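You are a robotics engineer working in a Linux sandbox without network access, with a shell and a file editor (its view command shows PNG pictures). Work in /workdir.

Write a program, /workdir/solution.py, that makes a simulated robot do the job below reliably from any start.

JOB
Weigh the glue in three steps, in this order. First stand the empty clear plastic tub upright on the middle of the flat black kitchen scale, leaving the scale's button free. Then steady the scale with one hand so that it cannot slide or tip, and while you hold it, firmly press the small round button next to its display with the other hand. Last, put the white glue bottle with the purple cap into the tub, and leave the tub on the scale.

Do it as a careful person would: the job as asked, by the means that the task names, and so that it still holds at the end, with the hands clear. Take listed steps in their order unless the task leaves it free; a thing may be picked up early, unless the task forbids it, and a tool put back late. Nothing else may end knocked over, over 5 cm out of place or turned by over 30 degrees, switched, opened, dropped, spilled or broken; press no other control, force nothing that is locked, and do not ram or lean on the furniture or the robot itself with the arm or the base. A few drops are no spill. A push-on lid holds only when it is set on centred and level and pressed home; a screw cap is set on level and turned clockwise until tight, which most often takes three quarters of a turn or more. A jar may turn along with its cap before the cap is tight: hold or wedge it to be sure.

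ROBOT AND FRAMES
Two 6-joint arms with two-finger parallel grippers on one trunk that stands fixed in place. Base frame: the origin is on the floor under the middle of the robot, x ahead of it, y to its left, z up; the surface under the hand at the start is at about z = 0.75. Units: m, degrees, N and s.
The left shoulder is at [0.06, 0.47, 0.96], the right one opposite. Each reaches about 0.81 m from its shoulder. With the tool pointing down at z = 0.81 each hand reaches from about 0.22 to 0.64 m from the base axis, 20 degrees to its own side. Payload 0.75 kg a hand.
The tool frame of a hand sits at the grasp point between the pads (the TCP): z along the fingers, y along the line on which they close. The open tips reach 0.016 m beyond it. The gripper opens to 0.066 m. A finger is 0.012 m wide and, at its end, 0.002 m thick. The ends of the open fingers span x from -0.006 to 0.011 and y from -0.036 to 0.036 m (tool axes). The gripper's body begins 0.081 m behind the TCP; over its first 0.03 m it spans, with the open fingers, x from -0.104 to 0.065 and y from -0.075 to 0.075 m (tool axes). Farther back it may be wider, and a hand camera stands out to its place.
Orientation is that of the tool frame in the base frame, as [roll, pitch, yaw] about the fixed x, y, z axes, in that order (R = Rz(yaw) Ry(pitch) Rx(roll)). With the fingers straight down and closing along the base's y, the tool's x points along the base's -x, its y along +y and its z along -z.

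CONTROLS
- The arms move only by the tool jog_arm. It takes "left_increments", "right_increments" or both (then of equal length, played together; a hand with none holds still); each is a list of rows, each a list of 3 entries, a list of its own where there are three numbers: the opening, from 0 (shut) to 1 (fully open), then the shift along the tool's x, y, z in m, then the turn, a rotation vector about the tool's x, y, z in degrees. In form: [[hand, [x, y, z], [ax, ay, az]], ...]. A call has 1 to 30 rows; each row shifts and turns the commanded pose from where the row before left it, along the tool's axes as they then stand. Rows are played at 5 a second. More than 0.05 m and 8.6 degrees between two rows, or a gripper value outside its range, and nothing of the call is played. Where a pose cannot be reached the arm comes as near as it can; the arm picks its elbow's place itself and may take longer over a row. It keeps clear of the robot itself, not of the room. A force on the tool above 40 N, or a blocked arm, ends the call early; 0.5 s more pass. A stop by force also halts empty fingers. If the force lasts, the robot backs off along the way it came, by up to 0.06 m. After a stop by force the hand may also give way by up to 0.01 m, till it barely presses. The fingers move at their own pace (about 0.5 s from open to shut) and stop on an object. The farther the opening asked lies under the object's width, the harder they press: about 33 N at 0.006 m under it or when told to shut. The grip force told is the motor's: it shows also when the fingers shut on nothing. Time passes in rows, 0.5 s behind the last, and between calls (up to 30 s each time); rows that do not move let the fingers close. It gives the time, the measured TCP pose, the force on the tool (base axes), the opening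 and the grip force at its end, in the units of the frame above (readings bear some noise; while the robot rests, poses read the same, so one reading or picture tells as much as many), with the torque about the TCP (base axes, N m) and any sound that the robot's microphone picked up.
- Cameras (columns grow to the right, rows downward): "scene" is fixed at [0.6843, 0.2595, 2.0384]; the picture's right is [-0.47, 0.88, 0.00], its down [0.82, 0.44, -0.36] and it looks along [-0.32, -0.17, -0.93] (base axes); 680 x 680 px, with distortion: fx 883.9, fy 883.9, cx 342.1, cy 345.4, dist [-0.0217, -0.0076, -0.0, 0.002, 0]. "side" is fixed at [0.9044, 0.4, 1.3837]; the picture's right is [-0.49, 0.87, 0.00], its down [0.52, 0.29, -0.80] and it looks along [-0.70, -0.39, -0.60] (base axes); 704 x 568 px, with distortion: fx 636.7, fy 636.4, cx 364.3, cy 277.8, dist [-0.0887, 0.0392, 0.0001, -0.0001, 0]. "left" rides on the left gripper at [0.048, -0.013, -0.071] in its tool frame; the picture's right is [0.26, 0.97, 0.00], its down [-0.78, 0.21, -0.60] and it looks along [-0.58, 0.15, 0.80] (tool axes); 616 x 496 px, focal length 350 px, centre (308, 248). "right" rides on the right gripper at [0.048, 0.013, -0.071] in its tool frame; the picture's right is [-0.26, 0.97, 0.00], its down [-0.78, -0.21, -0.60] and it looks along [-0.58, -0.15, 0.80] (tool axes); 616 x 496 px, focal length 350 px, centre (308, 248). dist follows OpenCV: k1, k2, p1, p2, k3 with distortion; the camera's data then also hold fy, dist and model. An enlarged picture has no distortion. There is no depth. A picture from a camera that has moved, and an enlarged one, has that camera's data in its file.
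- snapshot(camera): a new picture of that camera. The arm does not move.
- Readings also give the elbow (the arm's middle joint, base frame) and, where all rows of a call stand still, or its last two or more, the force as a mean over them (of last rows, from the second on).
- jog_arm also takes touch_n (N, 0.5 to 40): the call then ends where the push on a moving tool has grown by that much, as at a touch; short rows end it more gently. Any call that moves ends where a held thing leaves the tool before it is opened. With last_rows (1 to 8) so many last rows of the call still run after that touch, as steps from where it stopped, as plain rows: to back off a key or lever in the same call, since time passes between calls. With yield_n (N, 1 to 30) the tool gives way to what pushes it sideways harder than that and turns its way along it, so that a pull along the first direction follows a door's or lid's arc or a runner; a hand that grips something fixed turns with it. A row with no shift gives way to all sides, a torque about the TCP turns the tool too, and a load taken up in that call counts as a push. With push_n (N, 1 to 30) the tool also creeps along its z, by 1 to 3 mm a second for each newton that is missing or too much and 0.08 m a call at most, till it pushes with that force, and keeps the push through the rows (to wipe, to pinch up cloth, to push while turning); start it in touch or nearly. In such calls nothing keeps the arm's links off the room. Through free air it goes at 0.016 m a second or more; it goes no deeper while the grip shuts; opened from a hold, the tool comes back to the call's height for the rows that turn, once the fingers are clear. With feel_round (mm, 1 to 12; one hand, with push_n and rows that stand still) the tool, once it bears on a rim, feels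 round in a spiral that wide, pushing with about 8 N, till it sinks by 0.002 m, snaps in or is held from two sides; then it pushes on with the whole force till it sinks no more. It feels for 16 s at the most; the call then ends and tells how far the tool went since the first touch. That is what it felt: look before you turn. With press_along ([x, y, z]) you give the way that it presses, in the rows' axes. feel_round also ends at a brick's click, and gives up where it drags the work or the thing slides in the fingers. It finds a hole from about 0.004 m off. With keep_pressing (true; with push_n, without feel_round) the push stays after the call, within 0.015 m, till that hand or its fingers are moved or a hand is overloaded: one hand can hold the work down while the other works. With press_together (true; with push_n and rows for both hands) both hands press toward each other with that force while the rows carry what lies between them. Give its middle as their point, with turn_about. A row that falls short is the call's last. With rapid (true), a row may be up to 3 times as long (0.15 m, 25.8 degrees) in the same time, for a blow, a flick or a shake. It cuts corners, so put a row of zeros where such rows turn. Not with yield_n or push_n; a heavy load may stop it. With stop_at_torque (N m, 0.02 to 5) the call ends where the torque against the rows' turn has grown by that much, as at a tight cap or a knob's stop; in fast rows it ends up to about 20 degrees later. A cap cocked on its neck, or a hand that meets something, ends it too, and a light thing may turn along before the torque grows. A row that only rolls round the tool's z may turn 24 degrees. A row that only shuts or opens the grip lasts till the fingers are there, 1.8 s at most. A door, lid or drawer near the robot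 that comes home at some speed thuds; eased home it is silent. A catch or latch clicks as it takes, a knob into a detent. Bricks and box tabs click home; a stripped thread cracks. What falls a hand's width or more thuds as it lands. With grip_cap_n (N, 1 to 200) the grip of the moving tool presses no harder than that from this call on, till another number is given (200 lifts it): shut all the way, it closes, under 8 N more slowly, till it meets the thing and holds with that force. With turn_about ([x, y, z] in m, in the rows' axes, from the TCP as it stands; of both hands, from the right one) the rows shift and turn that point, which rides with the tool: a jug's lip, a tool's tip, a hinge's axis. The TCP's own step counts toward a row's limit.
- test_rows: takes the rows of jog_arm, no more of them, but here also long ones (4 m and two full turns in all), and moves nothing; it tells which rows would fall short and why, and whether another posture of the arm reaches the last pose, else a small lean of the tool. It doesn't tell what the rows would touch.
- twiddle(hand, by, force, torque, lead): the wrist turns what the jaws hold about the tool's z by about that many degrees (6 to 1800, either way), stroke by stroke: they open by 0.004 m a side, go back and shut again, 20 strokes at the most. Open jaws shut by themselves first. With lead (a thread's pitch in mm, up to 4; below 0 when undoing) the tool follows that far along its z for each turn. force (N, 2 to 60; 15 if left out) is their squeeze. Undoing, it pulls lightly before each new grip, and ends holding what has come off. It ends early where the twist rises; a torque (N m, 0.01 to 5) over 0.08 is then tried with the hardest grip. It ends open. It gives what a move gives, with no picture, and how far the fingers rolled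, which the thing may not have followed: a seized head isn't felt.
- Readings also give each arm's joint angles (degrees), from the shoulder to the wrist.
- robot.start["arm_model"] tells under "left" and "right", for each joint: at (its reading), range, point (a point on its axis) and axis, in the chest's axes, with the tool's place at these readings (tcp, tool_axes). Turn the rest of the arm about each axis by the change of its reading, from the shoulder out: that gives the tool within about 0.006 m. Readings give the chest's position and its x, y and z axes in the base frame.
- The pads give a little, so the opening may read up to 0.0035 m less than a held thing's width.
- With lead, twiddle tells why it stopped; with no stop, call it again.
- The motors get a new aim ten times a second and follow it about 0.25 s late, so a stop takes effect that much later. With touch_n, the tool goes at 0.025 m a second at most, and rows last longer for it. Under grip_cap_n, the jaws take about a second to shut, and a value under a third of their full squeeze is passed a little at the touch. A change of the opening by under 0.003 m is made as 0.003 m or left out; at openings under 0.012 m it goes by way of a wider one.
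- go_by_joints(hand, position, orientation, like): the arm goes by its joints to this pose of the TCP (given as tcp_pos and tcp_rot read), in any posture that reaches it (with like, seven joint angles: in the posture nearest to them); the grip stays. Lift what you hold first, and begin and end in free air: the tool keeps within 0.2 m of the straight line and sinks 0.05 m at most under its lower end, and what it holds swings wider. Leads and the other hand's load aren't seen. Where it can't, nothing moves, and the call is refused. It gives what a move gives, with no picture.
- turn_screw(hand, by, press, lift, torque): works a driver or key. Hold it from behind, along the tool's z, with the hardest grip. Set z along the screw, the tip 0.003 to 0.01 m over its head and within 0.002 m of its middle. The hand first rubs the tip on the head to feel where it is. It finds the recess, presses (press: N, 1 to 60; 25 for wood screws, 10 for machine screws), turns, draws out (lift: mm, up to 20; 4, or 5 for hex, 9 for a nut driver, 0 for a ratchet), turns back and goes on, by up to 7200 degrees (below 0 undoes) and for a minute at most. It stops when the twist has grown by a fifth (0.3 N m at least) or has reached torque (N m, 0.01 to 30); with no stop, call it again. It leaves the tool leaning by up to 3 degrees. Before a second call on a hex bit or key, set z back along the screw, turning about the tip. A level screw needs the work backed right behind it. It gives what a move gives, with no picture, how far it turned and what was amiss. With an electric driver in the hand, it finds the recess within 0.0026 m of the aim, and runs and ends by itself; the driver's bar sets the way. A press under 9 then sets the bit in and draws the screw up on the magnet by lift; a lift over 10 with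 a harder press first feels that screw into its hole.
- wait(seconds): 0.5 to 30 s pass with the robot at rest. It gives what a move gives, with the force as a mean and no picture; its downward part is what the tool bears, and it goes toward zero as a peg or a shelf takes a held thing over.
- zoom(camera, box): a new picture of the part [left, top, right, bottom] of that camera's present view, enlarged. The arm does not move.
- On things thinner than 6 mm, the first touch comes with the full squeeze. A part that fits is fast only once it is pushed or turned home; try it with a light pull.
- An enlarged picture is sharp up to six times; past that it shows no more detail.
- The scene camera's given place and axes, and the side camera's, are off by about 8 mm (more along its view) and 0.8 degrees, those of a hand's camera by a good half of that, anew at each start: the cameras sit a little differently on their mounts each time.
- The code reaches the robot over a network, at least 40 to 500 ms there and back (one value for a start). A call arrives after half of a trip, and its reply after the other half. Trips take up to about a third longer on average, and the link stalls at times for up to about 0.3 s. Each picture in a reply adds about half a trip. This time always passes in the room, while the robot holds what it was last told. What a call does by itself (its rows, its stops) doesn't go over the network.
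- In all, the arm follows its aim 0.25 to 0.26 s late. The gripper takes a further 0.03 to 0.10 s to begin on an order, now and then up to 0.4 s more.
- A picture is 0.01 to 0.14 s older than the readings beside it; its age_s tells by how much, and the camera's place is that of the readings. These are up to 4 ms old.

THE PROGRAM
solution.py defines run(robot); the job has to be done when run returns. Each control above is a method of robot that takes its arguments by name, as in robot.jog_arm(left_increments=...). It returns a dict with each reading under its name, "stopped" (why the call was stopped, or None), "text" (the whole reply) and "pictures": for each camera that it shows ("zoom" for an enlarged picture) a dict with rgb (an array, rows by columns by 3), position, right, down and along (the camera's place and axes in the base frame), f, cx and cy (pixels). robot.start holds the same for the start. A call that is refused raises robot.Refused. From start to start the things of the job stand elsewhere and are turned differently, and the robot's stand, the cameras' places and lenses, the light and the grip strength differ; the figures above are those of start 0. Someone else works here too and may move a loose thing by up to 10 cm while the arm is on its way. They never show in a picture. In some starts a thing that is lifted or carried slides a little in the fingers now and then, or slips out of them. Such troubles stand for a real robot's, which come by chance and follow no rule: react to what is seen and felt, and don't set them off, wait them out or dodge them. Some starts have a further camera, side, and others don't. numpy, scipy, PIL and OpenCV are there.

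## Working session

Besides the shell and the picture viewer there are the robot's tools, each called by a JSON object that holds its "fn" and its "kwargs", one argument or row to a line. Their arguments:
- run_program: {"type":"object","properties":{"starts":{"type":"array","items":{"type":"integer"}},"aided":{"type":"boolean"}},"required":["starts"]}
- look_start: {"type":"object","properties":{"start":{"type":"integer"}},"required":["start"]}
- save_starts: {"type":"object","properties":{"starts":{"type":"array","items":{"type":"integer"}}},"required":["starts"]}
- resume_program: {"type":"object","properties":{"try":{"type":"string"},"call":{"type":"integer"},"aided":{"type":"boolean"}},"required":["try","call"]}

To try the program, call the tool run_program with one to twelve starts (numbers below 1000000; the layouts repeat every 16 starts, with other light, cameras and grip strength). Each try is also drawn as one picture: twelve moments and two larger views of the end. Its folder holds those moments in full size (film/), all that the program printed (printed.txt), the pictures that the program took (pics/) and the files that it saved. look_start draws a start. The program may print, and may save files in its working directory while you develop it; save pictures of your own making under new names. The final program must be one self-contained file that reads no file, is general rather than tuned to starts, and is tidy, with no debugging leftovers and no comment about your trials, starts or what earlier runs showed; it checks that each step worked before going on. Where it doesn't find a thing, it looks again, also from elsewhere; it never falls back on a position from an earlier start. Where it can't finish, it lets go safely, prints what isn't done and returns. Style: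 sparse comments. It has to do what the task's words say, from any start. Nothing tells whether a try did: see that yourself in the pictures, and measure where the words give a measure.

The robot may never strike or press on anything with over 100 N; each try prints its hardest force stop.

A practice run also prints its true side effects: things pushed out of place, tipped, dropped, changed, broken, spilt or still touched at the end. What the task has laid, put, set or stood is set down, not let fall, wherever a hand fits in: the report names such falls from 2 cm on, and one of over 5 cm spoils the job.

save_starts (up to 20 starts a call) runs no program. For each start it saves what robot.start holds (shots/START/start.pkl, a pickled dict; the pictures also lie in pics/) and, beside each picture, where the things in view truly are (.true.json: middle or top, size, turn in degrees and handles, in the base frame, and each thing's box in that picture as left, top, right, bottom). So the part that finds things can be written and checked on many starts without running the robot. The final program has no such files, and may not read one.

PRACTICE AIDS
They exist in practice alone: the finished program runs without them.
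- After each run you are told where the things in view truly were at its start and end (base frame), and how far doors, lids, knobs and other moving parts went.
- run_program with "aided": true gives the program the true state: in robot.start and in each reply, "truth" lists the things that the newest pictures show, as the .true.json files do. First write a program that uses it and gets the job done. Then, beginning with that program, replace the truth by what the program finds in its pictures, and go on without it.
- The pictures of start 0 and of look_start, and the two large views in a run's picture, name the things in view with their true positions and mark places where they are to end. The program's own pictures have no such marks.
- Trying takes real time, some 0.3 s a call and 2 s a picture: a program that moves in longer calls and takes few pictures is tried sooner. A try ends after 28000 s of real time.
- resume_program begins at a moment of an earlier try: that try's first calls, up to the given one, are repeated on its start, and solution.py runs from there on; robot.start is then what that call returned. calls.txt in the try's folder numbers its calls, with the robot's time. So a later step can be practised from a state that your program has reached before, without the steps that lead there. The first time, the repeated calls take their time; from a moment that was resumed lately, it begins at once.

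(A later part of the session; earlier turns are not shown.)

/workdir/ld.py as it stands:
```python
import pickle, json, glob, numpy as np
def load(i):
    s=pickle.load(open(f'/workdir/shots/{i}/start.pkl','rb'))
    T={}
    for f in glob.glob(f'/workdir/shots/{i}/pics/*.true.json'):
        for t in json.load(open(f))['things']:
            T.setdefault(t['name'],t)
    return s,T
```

```bash
cd /workdir/runs/002_start0; ls . pics film; cat calls.txt | cut -c1-200; grep -v "^\[{'name" printed.txt | cut -c1-700 | awk 'NR<8 || NR>24' | head -150
```

```text
.:
calls.txt
film
film.png
pics
printed.txt
solution.py

film:
00_0s.png
01_0s.png
02_5s.png
03_5s.png
04_5s.png
05_5s.png
06_11s.png
07_11s.png
08_11s.png
09_11s.png
10_14s.png
11_14s.png

pics:
000_left.json
000_left.png
000_right.json
000_right.png
000_scene.json
000_scene.png
000_side.json
000_side.png
001_zoom.json
001_zoom.png
002_zoom.json
002_zoom.png
003_zoom.json
003_zoom.png
004_zoom.json
004_zoom.png
005_zoom.json
005_zoom.png
006_zoom.json
006_zoom.png
018_left.json
018_left.png
019_side.json
019_side.png
1 0.2 s zoom
2 0.6 s zoom
3 1.1 s zoom
4 1.5 s zoom
5 1.9 s zoom
6 2.4 s zoom
7 3.9 s jog_arm
8 5.3 s jog_arm
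9 6.6 s jog_arm
10 8.4 s jog_arm
11 8.7 s test_rows
12 9.0 s test_rows
13 9.3 s test_rows
14 11.3 s go_by_joints
15 12.7 s wait
16 12.9 s snapshot
17 13.3 s snapshot
['Refused', 'start']
{'stopped': None, '3.53 times; it has an f, cx and cy of its own': ''}
3.53 times; it has an f, cx and cy of its own
{'zoom': {'position': array([0.6843, 0.2595, 2.0384]), 'right': array([-0.4718,  0.8817,  0.    ]), 'down': array([ 0.8216,  0.4396, -0.3628]), 'along': array([-0.3199, -0.1712, -0.9319]), 'f': 3118.9, 'cx': -154.2, 'cy': -267.0, 'age_s': 0.109, 'rgb': (680, 680, 3)}}
----
{'stopped': None, '3.23 times; it has an f, cx and cy of its own': ''}
3.23 times; it has an f, cx and cy of its own
----
{'stopped': None, 'clock': 3.9, 'left_tcp_pos': [0.26, 0.1291, 1.1031], 'left_tcp_rot': [179.4, -0.2, 180.0], 'left_contact_force': [-8.1, 14.6, -12.0], 'left_torque': [-0.26, -0.17, 0.02], 'left_opening': 0.0659, 'left_grip_force': 0.1, 'left_joint angles': [59.6, 8.3, 0.0, 71.2, -0.1, 101.1, 59.5], 'left_elbow': [0.112, 0.3818, 1.2481], 'right_tcp_pos': [0.3439, -0.0831, 1.005], 'right_tcp_rot': [-179.2, -0.5, -179.9], 'right_contact_force': [-6.0, -7.8, -4.1], 'right_torque': [0.25, -0.15, -0.04], 'right_opening': 0.0659, 'right_grip_force': 0.1, 'right_joint angles': [53.7, 25.6, 0.0, 64.5, 0.0, 90.9, 53.6], 'right_elbow': [0.1679, -0.3221, 1.2049], "left joints allow a turn about the to
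clock: 3.9
left_tcp_pos: [0.26, 0.1291, 1.1031]
left_tcp_rot: [179.4, -0.2, 180.0]
left_contact_force: [-8.1, 14.6, -12.0]
left_torque: [-0.26, -0.17, 0.02]
left_opening: 0.0659
left_grip_force: 0.1
left_joint angles: [59.6, 8.3, 0.0, 71.2, -0.1, 101.1, 59.5]
left_elbow: [0.112, 0.3818, 1.2481]
right_tcp_pos: [0.3439, -0.0831, 1.005]
right_tcp_rot: [-179.2, -0.5, -179.9]
right_contact_force: [-6.0, -7.8, -4.1]
right_torque: [0.25, -0.15, -0.04]
right_opening: 0.0659
right_grip_force: 0.1
right_joint angles: [53.7, 25.6, 0.0, 64.5, 0.0, 90.9, 53.6]
right_elbow: [0.1679, -0.3221, 1.2049]
left joints allow a turn about the tool's z of: [230.0, -110.0]
chest position: [-0.0, 0.0, 0.9602]
chest axes: [[1.0, 0.0, 0.0], [0.0, 1.0, 0.0], [0.0, 0.0, 1.0]]
{}
----
{'stopped': None, 'clock': 5.3, 'left_tcp_pos': [0.2601, 0.1289, 1.1036], 'left_tcp_rot': [179.5, -0.2, -180.0], 'left_contact_force': [-8.0, 13.8, -10.8], 'left_mean force': [-8.91, 14.83, -11.43], 'left_torque': [-0.26, -0.18, 0.03], 'left_opening': 0.0659, 'left_grip_force': 0.0, 'left_joint angles': [59.6, 8.4, 0.0, 71.0, -0.1, 101.2, 59.5], 'left_elbow': [0.1119, 0.3809, 1.2481], 'right_tcp_pos': [0.344, -0.083, 1.0051], 'right_tcp_rot': [-179.2, -0.5, 180.0], 'right_contact_force': [-4.1, -5.4, -3.5], 'right_mean force': [-5.05, -5.8, -3.42], 'right_torque': [0.21, -0.15, 0.0], 'right_opening': 0.0659, 'right_grip_force': 0.0, 'right_joint angles': [53.7, 25.6, 0.0, 64.4, 0.0, 90.9, 53
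clock: 5.3
left_tcp_pos: [0.2601, 0.1289, 1.1036]
left_tcp_rot: [179.5, -0.2, -180.0]
left_contact_force: [-8.0, 13.8, -10.8]
left_mean force: [-8.91, 14.83, -11.43]
left_torque: [-0.26, -0.18, 0.03]
left_opening: 0.0659
left_grip_force: 0.0
left_joint angles: [59.6, 8.4, 0.0, 71.0, -0.1, 101.2, 59.5]
left_elbow: [0.1119, 0.3809, 1.2481]
right_tcp_pos: [0.344, -0.083, 1.0051]
right_tcp_rot: [-179.2, -0.5, 180.0]
right_contact_force: [-4.1, -5.4, -3.5]
right_mean force: [-5.05, -5.8, -3.42]
right_torque: [0.21, -0.15, 0.0]
right_opening: 0.0659
right_grip_force: 0.0
right_joint angles: [53.7, 25.6, 0.0, 64.4, 0.0, 90.9, 53.6]
right_elbow: [0.1691, -0.3221, 1.205]
left joints allow a turn about the tool's z of: [230.0, -110.0]
chest position: [-0.0, 0.0, 0.9602]
chest axes: [[1.0, 0.0, 0.0], [0.0, 1.0, 0.0], [0.0, 0.0, 1.0]]
{}
----
{'stopped': None, 'clock': 6.6, 'left_tcp_pos': [0.2604, 0.1289, 1.1038], 'left_tcp_rot': [179.5, -0.2, -180.0], 'left_contact_force': [-7.8, 13.1, -8.8], 'left_mean force': [-7.77, 13.06, -9.81], 'left_torque': [-0.22, -0.16, -0.01], 'left_opening': 0.0659, 'left_grip_force': 0.0, 'left_joint angles': [59.6, 8.4, 0.0, 71.0, -0.1, 101.2, 59.5], 'left_elbow': [0.1119, 0.3809, 1.2481], 'right_tcp_pos': [0.3443, -0.0829, 1.005], 'right_tcp_rot': [-179.2, -0.5, 180.0], 'right_contact_force': [-4.1, -6.4, -2.8], 'right_mean force': [-4.28, -5.43, -2.88], 'right_torque': [0.2, -0.14, -0.03], 'right_opening': 0.0659, 'right_grip_force': 0.0, 'right_joint angles': [53.7, 25.6, 0.0, 64.4, 0.0, 90.9, 
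clock: 6.6
left_tcp_pos: [0.2604, 0.1289, 1.1038]
left_tcp_rot: [179.5, -0.2, -180.0]
left_contact_force: [-7.8, 13.1, -8.8]
left_mean force: [-7.77, 13.06, -9.81]
left_torque: [-0.22, -0.16, -0.01]
left_opening: 0.0659
left_grip_force: 0.0
left_joint angles: [59.6, 8.4, 0.0, 71.0, -0.1, 101.2, 59.5]
left_elbow: [0.1119, 0.3809, 1.2481]
right_tcp_pos: [0.3443, -0.0829, 1.005]
right_tcp_rot: [-179.2, -0.5, 180.0]
right_contact_force: [-4.1, -6.4, -2.8]
right_mean force: [-4.28, -5.43, -2.88]
right_torque: [0.2, -0.14, -0.03]
right_opening: 0.0659
right_grip_force: 0.0
right_joint angles: [53.7, 25.6, 0.0, 64.4, 0.0, 90.9, 53.6]
right_elbow: [0.1691, -0.3221, 1.205]
left joints allow a turn about the tool's z of: [230.0, -110.0]
chest position: [-0.0, 0.0, 0.9602]
chest axes: [[1.0, 0.0, 0.0], [0.0, 1.0, 0.0], [0.0, 0.0, 1.0]]
{}
----
{'stopped': None, 'clock': 8.4, 'left_tcp_pos': [0.2605, 0.1288, 1.104], 'left_tcp_rot': [179.5, -0.2, -180.0], 'left_contact_force': [-6.6, 10.8, -8.0], 'left_mean force': [-6.67, 11.69, -8.29], 'left_torque': [-0.21, -0.16, 0.0], 'left_opening': 0.0659, 'left_grip_force': 0.0, 'left_joint angles': [59.6, 8.4, 0.0, 70.9, -0.1, 101.2, 59.5], 'left_elbow': [0.1119, 0.3809, 1.2481], 'right_tcp_pos': [0.3448, -0.0827, 1.0048], 'right_tcp_rot': [-179.3, -0.3, -179.9], 'right_contact_force': [6.3, 7.8, 4.6], 'right_mean force': [4.16, 5.15, 3.6], 'right_torque': [-0.28, 0.38, 0.05], 'right_opening': 0.0, 'right_grip_force': 22.8, 'right_joint angles': [53.7, 25.6, 0.0, 64.4, -0.1, 90.8, 53.6], 'r
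clock: 8.4
left_tcp_pos: [0.2605, 0.1288, 1.104]
left_tcp_rot: [179.5, -0.2, -180.0]
left_contact_force: [-6.6, 10.8, -8.0]
left_mean force: [-6.67, 11.69, -8.29]
left_torque: [-0.21, -0.16, 0.0]
left_opening: 0.0659
left_grip_force: 0.0
left_joint angles: [59.6, 8.4, 0.0, 70.9, -0.1, 101.2, 59.5]
left_elbow: [0.1119, 0.3809, 1.2481]
right_tcp_pos: [0.3448, -0.0827, 1.0048]
right_tcp_rot: [-179.3, -0.3, -179.9]
right_contact_force: [6.3, 7.8, 4.6]
right_mean force: [4.16, 5.15, 3.6]
right_torque: [-0.28, 0.38, 0.05]
right_opening: 0.0
right_grip_force: 22.8
right_joint angles: [53.7, 25.6, 0.0, 64.4, -0.1, 90.8, 53.6]
right_elbow: [0.1681, -0.3221, 1.205]
right joints allow a turn about the tool's z of: [120.0, -220.0]
chest position: [-0.0, 0.0, 0.9602]
chest axes: [[1.0, 0.0, 0.0], [0.0, 1.0, 0.0], [0.0, 0.0, 1.0]]
{}
----
{'stopped': None, 'every row is in reach': ''}
every row is in reach
{}
----
{'stopped': None, 'right hand would fall short': 'row 1 (row 1: the arm is stretched; short by 0.115 m and 0.0 degrees; no clear posture reaches the last pose from here)'}
right hand would fall short: row 1 (row 1: the arm is stretched; short by 0.115 m and 0.0 degrees; no clear posture reaches the last pose from here)
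{}
----
{'stopped': None, 'every row is in reach': ''}
every row is in reach
{}
----
{'stopped': None, 'clock': 11.3, 'left_tcp_pos': [0.3018, 0.4485, 1.0457], 'left_tcp_rot': [180.0, -1.2, -180.0], 'left_contact_force': [11.6, -1.4, 6.6], 'left_torque': [-0.08, 0.29, 0.02], 'left_opening': 0.0659, 'left_grip_force': 0.1, 'left_joint angles': [5.0, -21.1, 0.0, 114.1, 0.1, 88.2, 4.9], 'left_elbow': [0.0082, 0.4749, 1.2609], 'right_tcp_pos': [0.3445, -0.0826, 1.0045], 'right_tcp_rot': [-179.2, -0.3, -179.9], 'right_contact_force': [3.9, 5.7, 4.3], 'right_torque': [-0.23, 0.24, 0.01], 'right_opening': 0.0, 'right_grip_force': 22.4, 'right_joint angles': [53.8, 25.6, 0.0, 64.5, -0.2, 90.7, 53.6], 'right_elbow': [0.1681, -0.3221, 1.205], 'chest position': [-0.0, 0.0, 0.9602], 'ch
clock: 11.3
left_tcp_pos: [0.3018, 0.4485, 1.0457]
left_tcp_rot: [180.0, -1.2, -180.0]
left_contact_force: [11.6, -1.4, 6.6]
left_torque: [-0.08, 0.29, 0.02]
left_opening: 0.0659
left_grip_force: 0.1
left_joint angles: [5.0, -21.1, 0.0, 114.1, 0.1, 88.2, 4.9]
left_elbow: [0.0082, 0.4749, 1.2609]
right_tcp_pos: [0.3445, -0.0826, 1.0045]
right_tcp_rot: [-179.2, -0.3, -179.9]
right_contact_force: [3.9, 5.7, 4.3]
right_torque: [-0.23, 0.24, 0.01]
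right_opening: 0.0
right_grip_force: 22.4
right_joint angles: [53.8, 25.6, 0.0, 64.5, -0.2, 90.7, 53.6]
right_elbow: [0.1681, -0.3221, 1.205]
chest position: [-0.0, 0.0, 0.9602]
chest axes: [[1.0, 0.0001, 0.0], [-0.0001, 1.0, 0.0], [0.0, 0.0, 1.0]]
{}
----
{'stopped': None, 'clock': 12.7, 'left_tcp_pos': [0.3015, 0.4488, 1.0453], 'left_tcp_rot': [179.9, -1.3, -180.0], 'left_contact_force': [11.5, -2.9, 5.4], 'left_mean force': [11.73, -2.23, 5.69], 'left_torque': [-0.11, 0.18, 0.05], 'left_opening': 0.0659, 'left_grip_force': 0.0, 'left_joint angles': [5.0, -21.1, 0.0, 114.2, 0.0, 88.2, 4.9], 'left_elbow': [0.0082, 0.4749, 1.2609], 'right_tcp_pos': [0.3445, -0.0828, 1.0045], 'right_tcp_rot': [-179.2, -0.3, -179.9], 'right_contact_force': [3.8, 4.8, 3.2], 'right_mean force': [4.44, 5.18, 3.29], 'right_torque': [-0.19, 0.25, 0.03], 'right_opening': 0.0, 'right_grip_force': 22.4, 'right_joint angles': [53.8, 25.6, 0.0, 64.5, -0.2, 90.7, 53.6], 'r
clock: 12.7
left_tcp_pos: [0.3015, 0.4488, 1.0453]
left_tcp_rot: [179.9, -1.3, -180.0]
left_contact_force: [11.5, -2.9, 5.4]
left_mean force: [11.73, -2.23, 5.69]
left_torque: [-0.11, 0.18, 0.05]
left_opening: 0.0659
left_grip_force: 0.0
left_joint angles: [5.0, -21.1, 0.0, 114.2, 0.0, 88.2, 4.9]
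```

```bash
cd /workdir; cat > mont.py <<'E'
import sys, cv2, numpy as np
def mont(ims,out,cols=3,w=640,gain=1.0,labels=None):
    r=[]
    h=max(int(w*i.shape[0]/i.shape[1]) for i in ims)
    for k,i in enumerate(ims):
        hh=int(w*i.shape[0]/i.shape[1])
        j=cv2.resize(i,(w,hh),interpolation=cv2.INTER_AREA if w<i.shape[1] else cv2.INTER_CUBIC)
        if gain!=1: j=np.clip(255*(j/255.)**(1/gain),0,255).astype(np.uint8)
        j=np.vstack([j,np.zeros((h-hh,w,3),np.uint8)])
        if labels: cv2.putText(j,str(labels[k]),(4,16),0,0.5,(0,255,255),1)
        r.append(j)
    while len(r)%cols: r.append(np.zeros_like(r[0]))
    cv2.imwrite(out,np.vstack([np.hstack(r[k:k+cols]) for k in range(0,len(r),cols)]))
if __name__=='__main__':
    out,cols,w,gain=sys.argv[1],int(sys.argv[2]),int(sys.argv[3]),float(sys.argv[4])
    fs=sys.argv[5:]
    mont([cv2.imread(f) for f in fs],out,cols,w,gain,['/'.join(f.split('/')[-3::2]) for f in fs])
E
python3 mont.py m0.png 3 640 1.4 runs/002_start0/pics/00[1-6]_zoom.png; grep -h "joints allow" runs/002_start0/printed.txt | cut -c1-80 | head -3
```

```text
{'stopped': None, 'clock': 3.9, 'left_tcp_pos': [0.26, 0.1291, 1.1031], 'left_tc
left joints allow a turn about the tool's z of: [230.0, -110.0]
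{'stopped': None, 'clock': 5.3, 'left_tcp_pos': [0.2601, 0.1289, 1.1036], 'left_
```

View /workdir/m0.png

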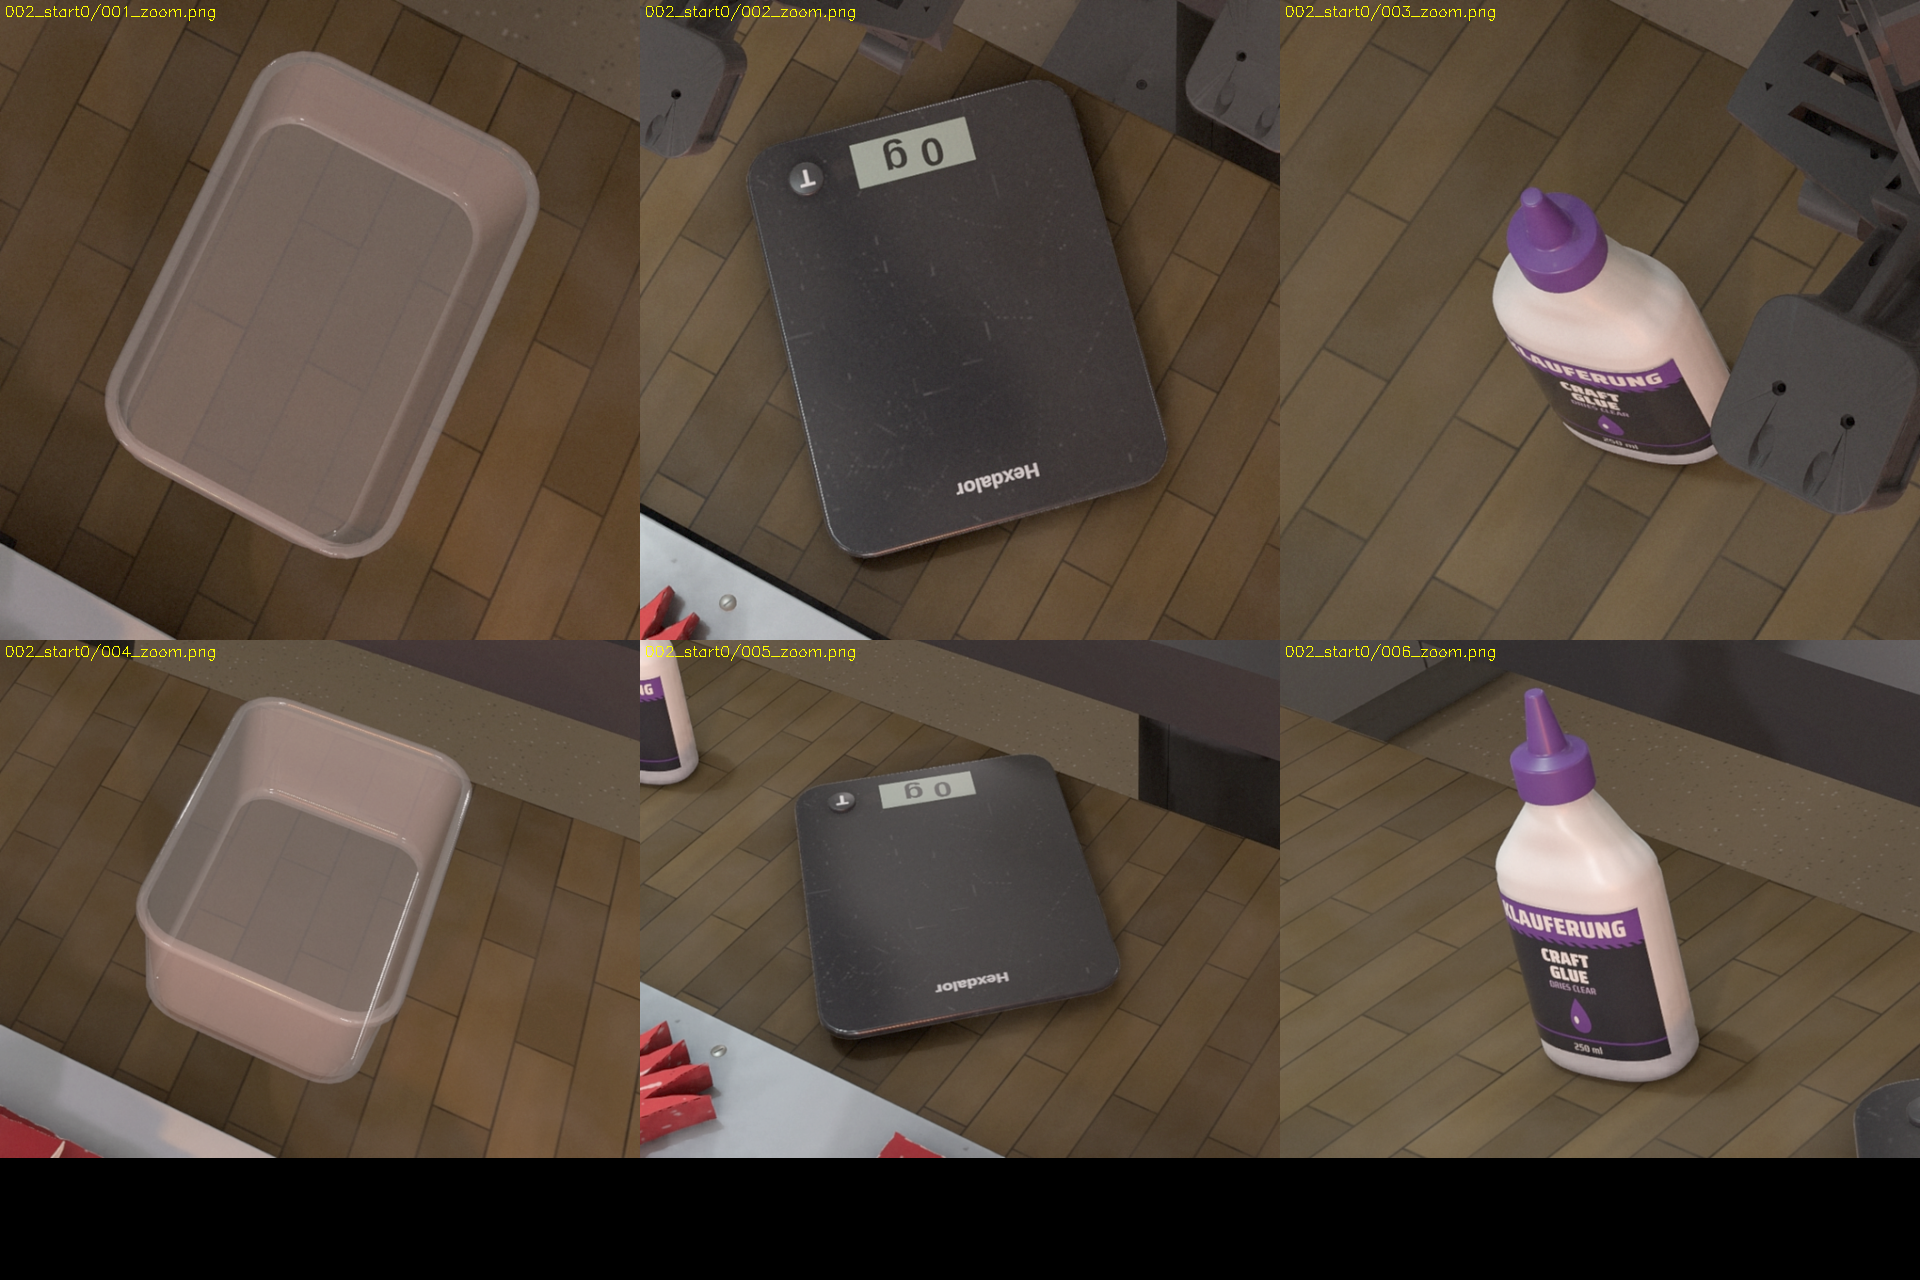

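```bash
cd /workdir; cat > geo.py <<'E'
import numpy as np, cv2, json
def loadpic(path):
    p=json.load(open(path+'.json'))
    for k in ('position','right','down','along'): p[k]=np.array(p[k],float)
    p['rgb']=cv2.imread(path+'.png')[...,::-1].copy()
    return p
def proj(p,X):
    d=np.asarray(X,float)-p['position']
    z=d@p['along']; x=d@p['right']/z; y=d@p['down']/z
    if p.get('dist') is not None:
        k1,k2,p1,p2,k3=p['dist']; r2=x*x+y*y; g=1+k1*r2+k2*r2**2+k3*r2**3
        x,y=x*g+2*p1*x*y+p2*(r2+2*x*x), y*g+p1*(r2+2*y*y)+2*p2*x*y
    return np.stack([p['cx']+p['f']*x,p['cy']+p.get('fy',p['f'])*y],-1)
def ray(p,uv):
    uv=np.asarray(uv,float).reshape(-1,1,2)
    K=np.array([[p['f'],0,p['cx']],[0,p.get('fy',p['f']),p['cy']],[0,0,1]])
    n=cv2.undistortPoints(uv,K,np.array(p['dist'],float) if p.get('dist') is not None else None).reshape(-1,2)
    return n[:,:1]*p['right']+n[:,1:]*p['down']+p['along']
def onz(p,uv,z):
    d=ray(p,uv); return p['position']+d*((z-p['position'][2])/d[:,2:])
def rect(p,O,U,V,hu,hv,res):
    a=np.arange(-hu,hu,res); b=np.arange(-hv,hv,res)
    X=np.asarray(O)+a[None,:,None]*np.asarray(U)+b[:,None,None]*np.asarray(V)
    uv=proj(p,X).astype(np.float32)
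    return cv2.remap(p['rgb'],uv[...,0],uv[...,1],cv2.INTER_LINEAR)
def tri(ps,uvs):
    A=np.zeros((3,3));b=np.zeros(3)
    for p,uv in zip(ps,uvs):
        d=ray(p,uv)[0]; d/=np.linalg.norm(d); M=np.eye(3)-np.outer(d,d); A+=M; b+=M@p['position']
    return np.linalg.solve(A,b)
def grid(im,res,hu,hv,step=0.01):
    im=np.clip(255*(im/255.)**0.7,0,255).astype(np.uint8)[...,::-1].copy()
    o=im.copy()
    for k in np.arange(-int(hu/step),int(hu/step)+1):
        u=int(round((k*step+hu)/res)); cv2.line(o,(u,0),(u,im.shape[0]),(0,255,0) if k%5 else (0,0,255),1)
    for k in np.arange(-int(hv/step),int(hv/step)+1):
        v=int(round((k*step+hv)/res)); cv2.line(o,(0,v),(im.shape[1],v),(0,255,0) if k%5 else (0,0,255),1)
    return cv2.addWeighted(im,0.75,o,0.25,0)
E
python3 -c "
from geo import *
from ld import load
p=loadpic('runs/002_start0/pics/002_zoom')
a=np.radians(-46);U=np.array([np.cos(a),np.sin(a),0]);V=np.array([np.sin(a),-np.cos(a),0])
A=grid(rect(p,[0.376,-0.022,0.768],U,V,0.125,0.14,0.0003),0.0003,0.125,0.14)
p=loadpic('runs/002_start0/pics/001_zoom')
B=grid(rect(p,[0.39,0.328,0.82],[0,1,0],[1,0,0],0.1,0.14,0.0003),0.0003,0.1,0.14)
p=loadpic('runs/002_start0/pics/006_zoom')
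a=np.radians(103);U=np.array([np.cos(a),np.sin(a),0])
C=grid(rect(p,[0.367,-0.275,0.85],U,[0,0,-1],0.06,0.14,0.0003),0.0003,0.06,0.14)
cv2.imwrite('m0.png',np.hstack([A,B,C]))
"
```

```text
(no output)
```

View /workdir/m0.png

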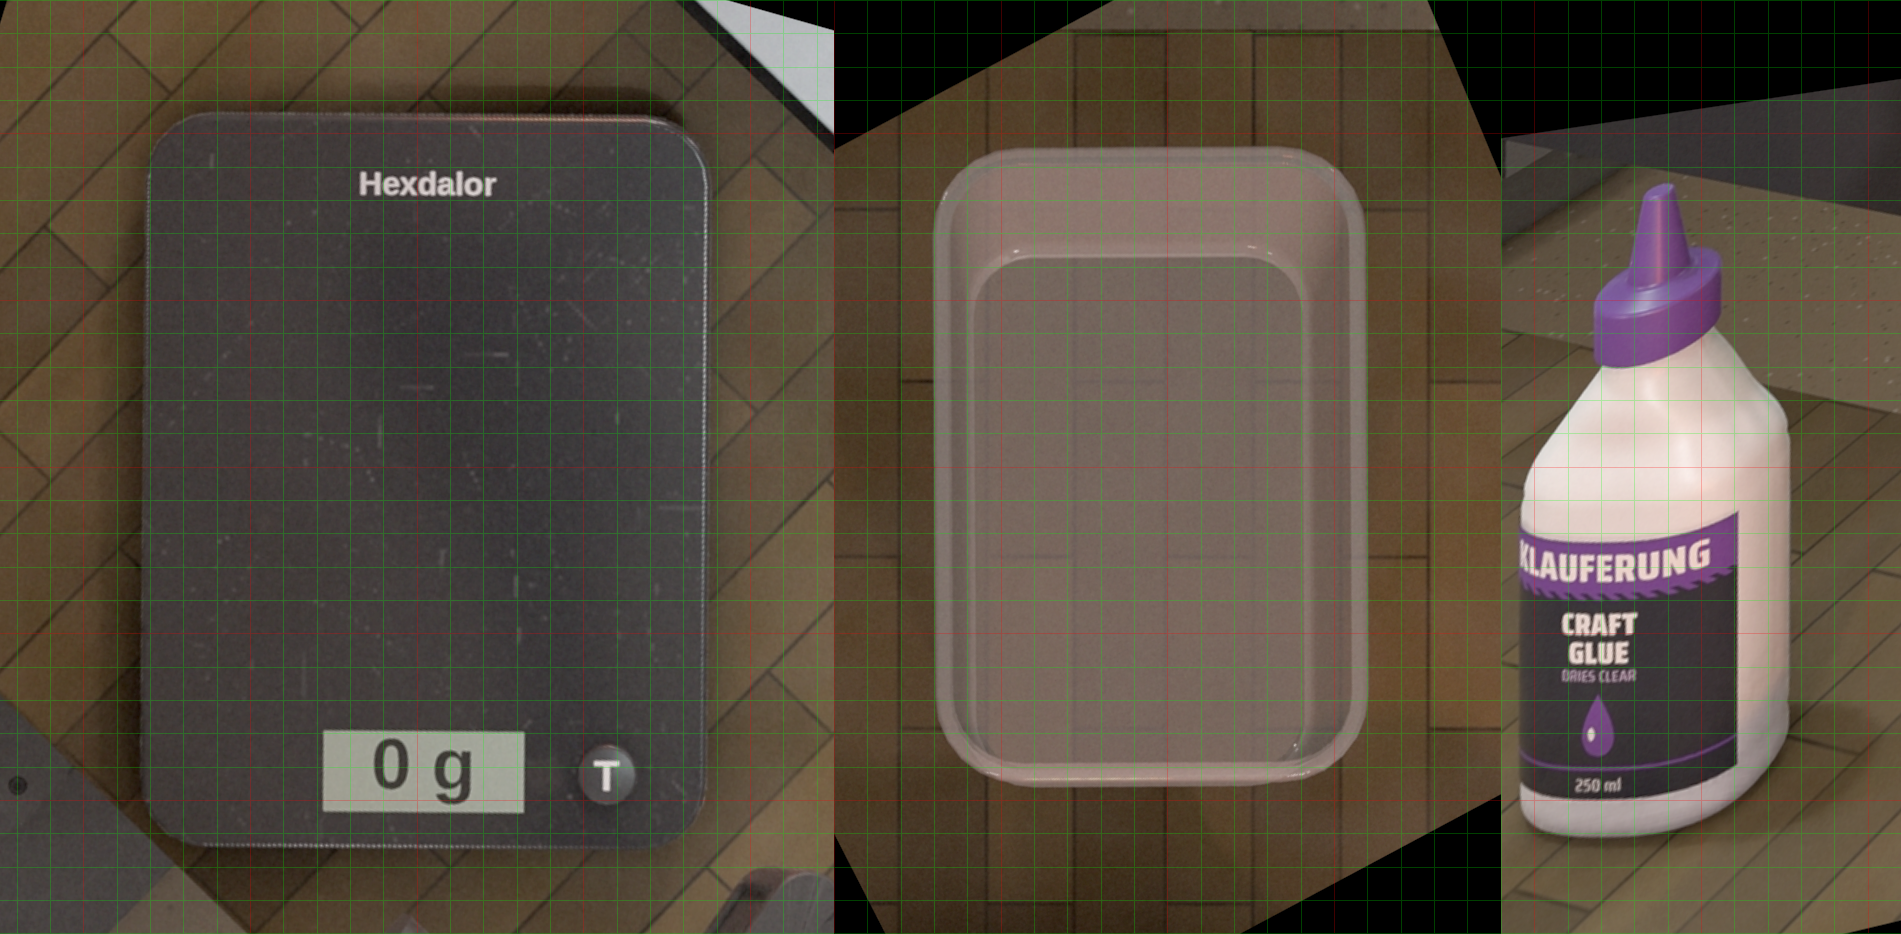

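```bash
cd /workdir; python3 -c "
from geo import *
from ld import load
from mont import mont
s,T=load(1); s0,_=load(0); s15,_=load(15)
ims=[]
def box(p,lo,hi):
    im=np.clip(255*(p['rgb']/255.)**0.55,0,255).astype(np.uint8)[...,::-1].copy()
    return im
for p in [s0['pictures']['scene'],s0['pictures']['side'],s['pictures']['side'],s15['pictures']['side']]:
    im=box(p,0,0)
    im=cv2.resize(im,None,fx=1.35,fy=1.35)
    for x,z,c in [(0.2,0.83,(0,255,0)),(0.2,0.78,(0,0,255))]:
        pts=proj(p,[[x,y,z] for y in np.linspace(-0.6,0.6,13)])*1.35
        for q in pts: cv2.circle(im,tuple(int(v) for v in q),2,c,-1)
    ims.append(im)
mont(ims,'m0.png',2,940)
"
```

```text
(no output)
```

View /workdir/m0.png

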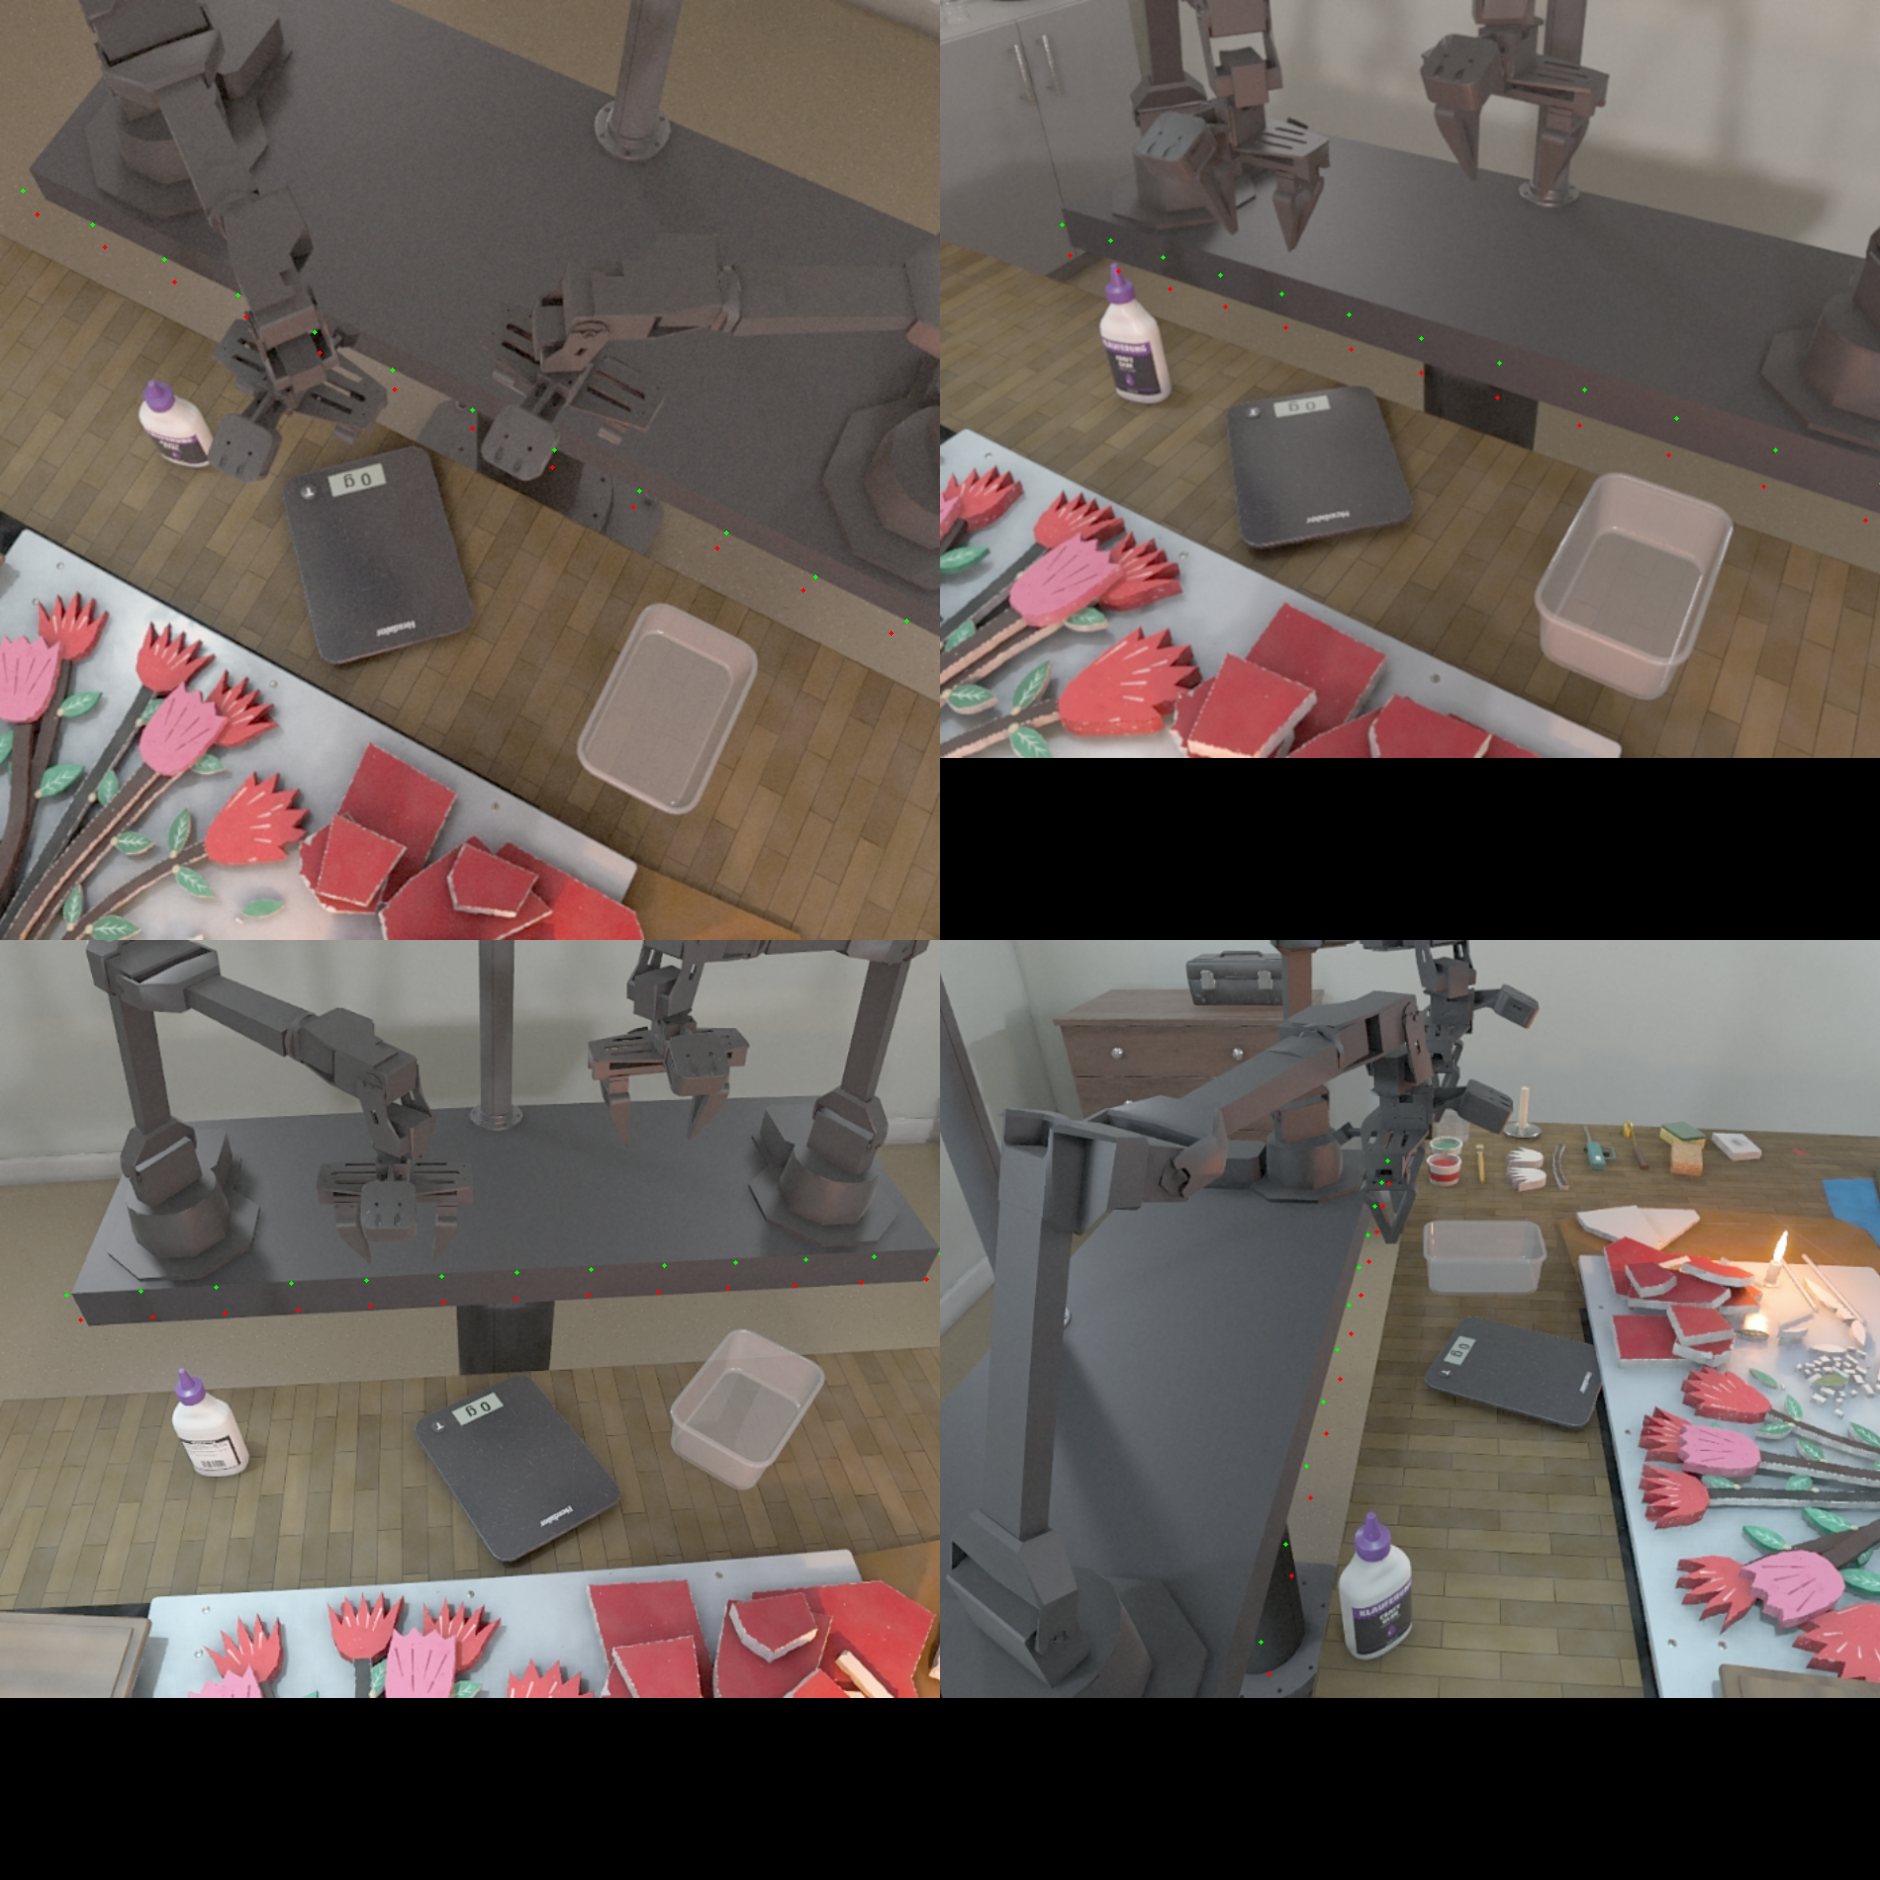

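```bash
cd /workdir
cat > core0.py <<'E'
import numpy as np, pickle
from scipy.spatial.transform import Rotation as Rot
UP=np.array([0,0,1.])
def unit(v): v=np.asarray(v,float); return v/np.linalg.norm(v)
def tool(az,tilt=0,taz=0):
    """camera looks toward azimuth az; fingers lean by tilt toward azimuth taz"""
    R=Rot.from_euler('xyz',[180,0,180+az],degrees=True).as_matrix()
    a=np.radians(taz)
    return Rot.from_rotvec(np.radians(tilt)*np.array([np.sin(a),-np.cos(a),0])).as_matrix()@R
class Bot:
    def __init__(s,robot):
        s.robot=robot; s.r=robot.start; s.grip={'left':1.,'right':1.}; s.log=[]
    def pose(s,h):
        return np.array(s.r[h+'_tcp_pos']),Rot.from_euler('xyz',s.r[h+'_tcp_rot'],degrees=True).as_matrix()
    def rows(s,h,p,R,step=0.04,turn=7):
        p0,R0=s.pose(h); rv=Rot.from_matrix(R0.T@R).as_rotvec()
        n=int(max(1,np.ceil(np.linalg.norm(p-p0)/step),np.ceil(np.degrees(np.linalg.norm(rv))/turn)))
        out=[]
        for k in range(n):
            Rk=R0@Rot.from_rotvec(rv*k/n).as_matrix()
            out.append([s.grip[h],(Rk.T@(p-p0)/n).tolist(),np.degrees(rv/n).tolist()])
        return out
    def jog(s,h,rows,**kw):
        for k in range(0,len(rows),30):
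            s.r=s.robot.jog_arm(**{h+'_increments':rows[k:k+30]},**kw)
            if s.r['stopped']: print('STOP',s.r['stopped']); break
        return s.r
    def move(s,h,p,R,step=0.04,**kw):
        s.jog(h,s.rows(h,np.array(p,float),R,step),**kw)
        q,Q=s.pose(h)
        print('move',h,np.round(p,3),'err mm',np.round((q-p)*1000,1),'deg',np.round(Rot.from_matrix(Q@R.T).as_rotvec(degrees=True),1),'F',s.r[h+'_contact_force'],[k+str(v) for k,v in s.r.items() if 'short' in k or 'sound' in k])
    def fingers(s,h,g,**kw):
        s.grip[h]=g; s.jog(h,[[g,[0,0,0],[0,0,0]]]*2,**kw)
    def snap(s,cam,tag=''):
        r=s.robot.snapshot(camera=cam)
        s.log.append(dict(tag=tag,cam=cam,pic=r['pictures'][cam],read={k:v for k,v in s.r.items() if k not in('pictures','truth','text')},truth=r.get('truth'),keys=list(r)))
        return r
    def save(s): pickle.dump(s.log,open('log.pkl','wb'))
E
cat > exp1.py <<'E'
def run(robot):
    b=Bot(robot)
    def truth(r): return {t['name']:t for t in r['truth']}
    b.move('left',[0.30,0.6,1.08],tool(20)); b.move('right',[0.30,-0.6,1.08],tool(-20))
    T=truth(b.snap('scene','park'))
    if 'side' in robot.start['pictures']: b.snap('side','park')
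    c=np.array(T['kitchen scale']['centre'])
    for h,sg in (('left',1),('right',-1)):
        sh=np.array([0.06,0.47*sg,0.96]); az=np.degrees(np.arctan2(*(c-sh)[1::-1]))
        d=unit((c-sh)*[1,1,0])
        b.move(h,np.r_[c[:2]-d[:2]*0.2,1.05],tool(az))
        for tag,p,R in [('a',np.r_[c[:2]-d[:2]*0.14,0.99],tool(az)),('b',np.r_[c[:2]-d[:2]*0.12,0.97],tool(0)),
                        ('c',np.r_[c[:2]-[0.08,-0.04*sg],0.90],tool(0,15,-90*sg)),
                        ('d',np.r_[c[:2]-[0.08,-0.04*sg],0.86],tool(0,30,-90*sg)),
                        ('e',np.r_[c[:2]-d[:2]*0.08,0.87],tool(az,15,az))]:
            b.move(h,p,R); b.move(h,p,R); b.snap(h,tag)
            if tag=='a':
                for g in (0.5,0.0):
                    b.fingers(h,g); b.snap(h,tag+str(g))
            if tag=='c': b.fingers(h,1.)
        b.move(h,np.r_[c[:2]-d[:2]*0.1,1.05],tool(az,15,az))
        b.move(h,[0.30,0.6*sg,1.08],tool(20*sg))
    b.snap('scene','park2')
    b.save()
E
cat core0.py exp1.py > solution.py
```

```text
(no output)
```

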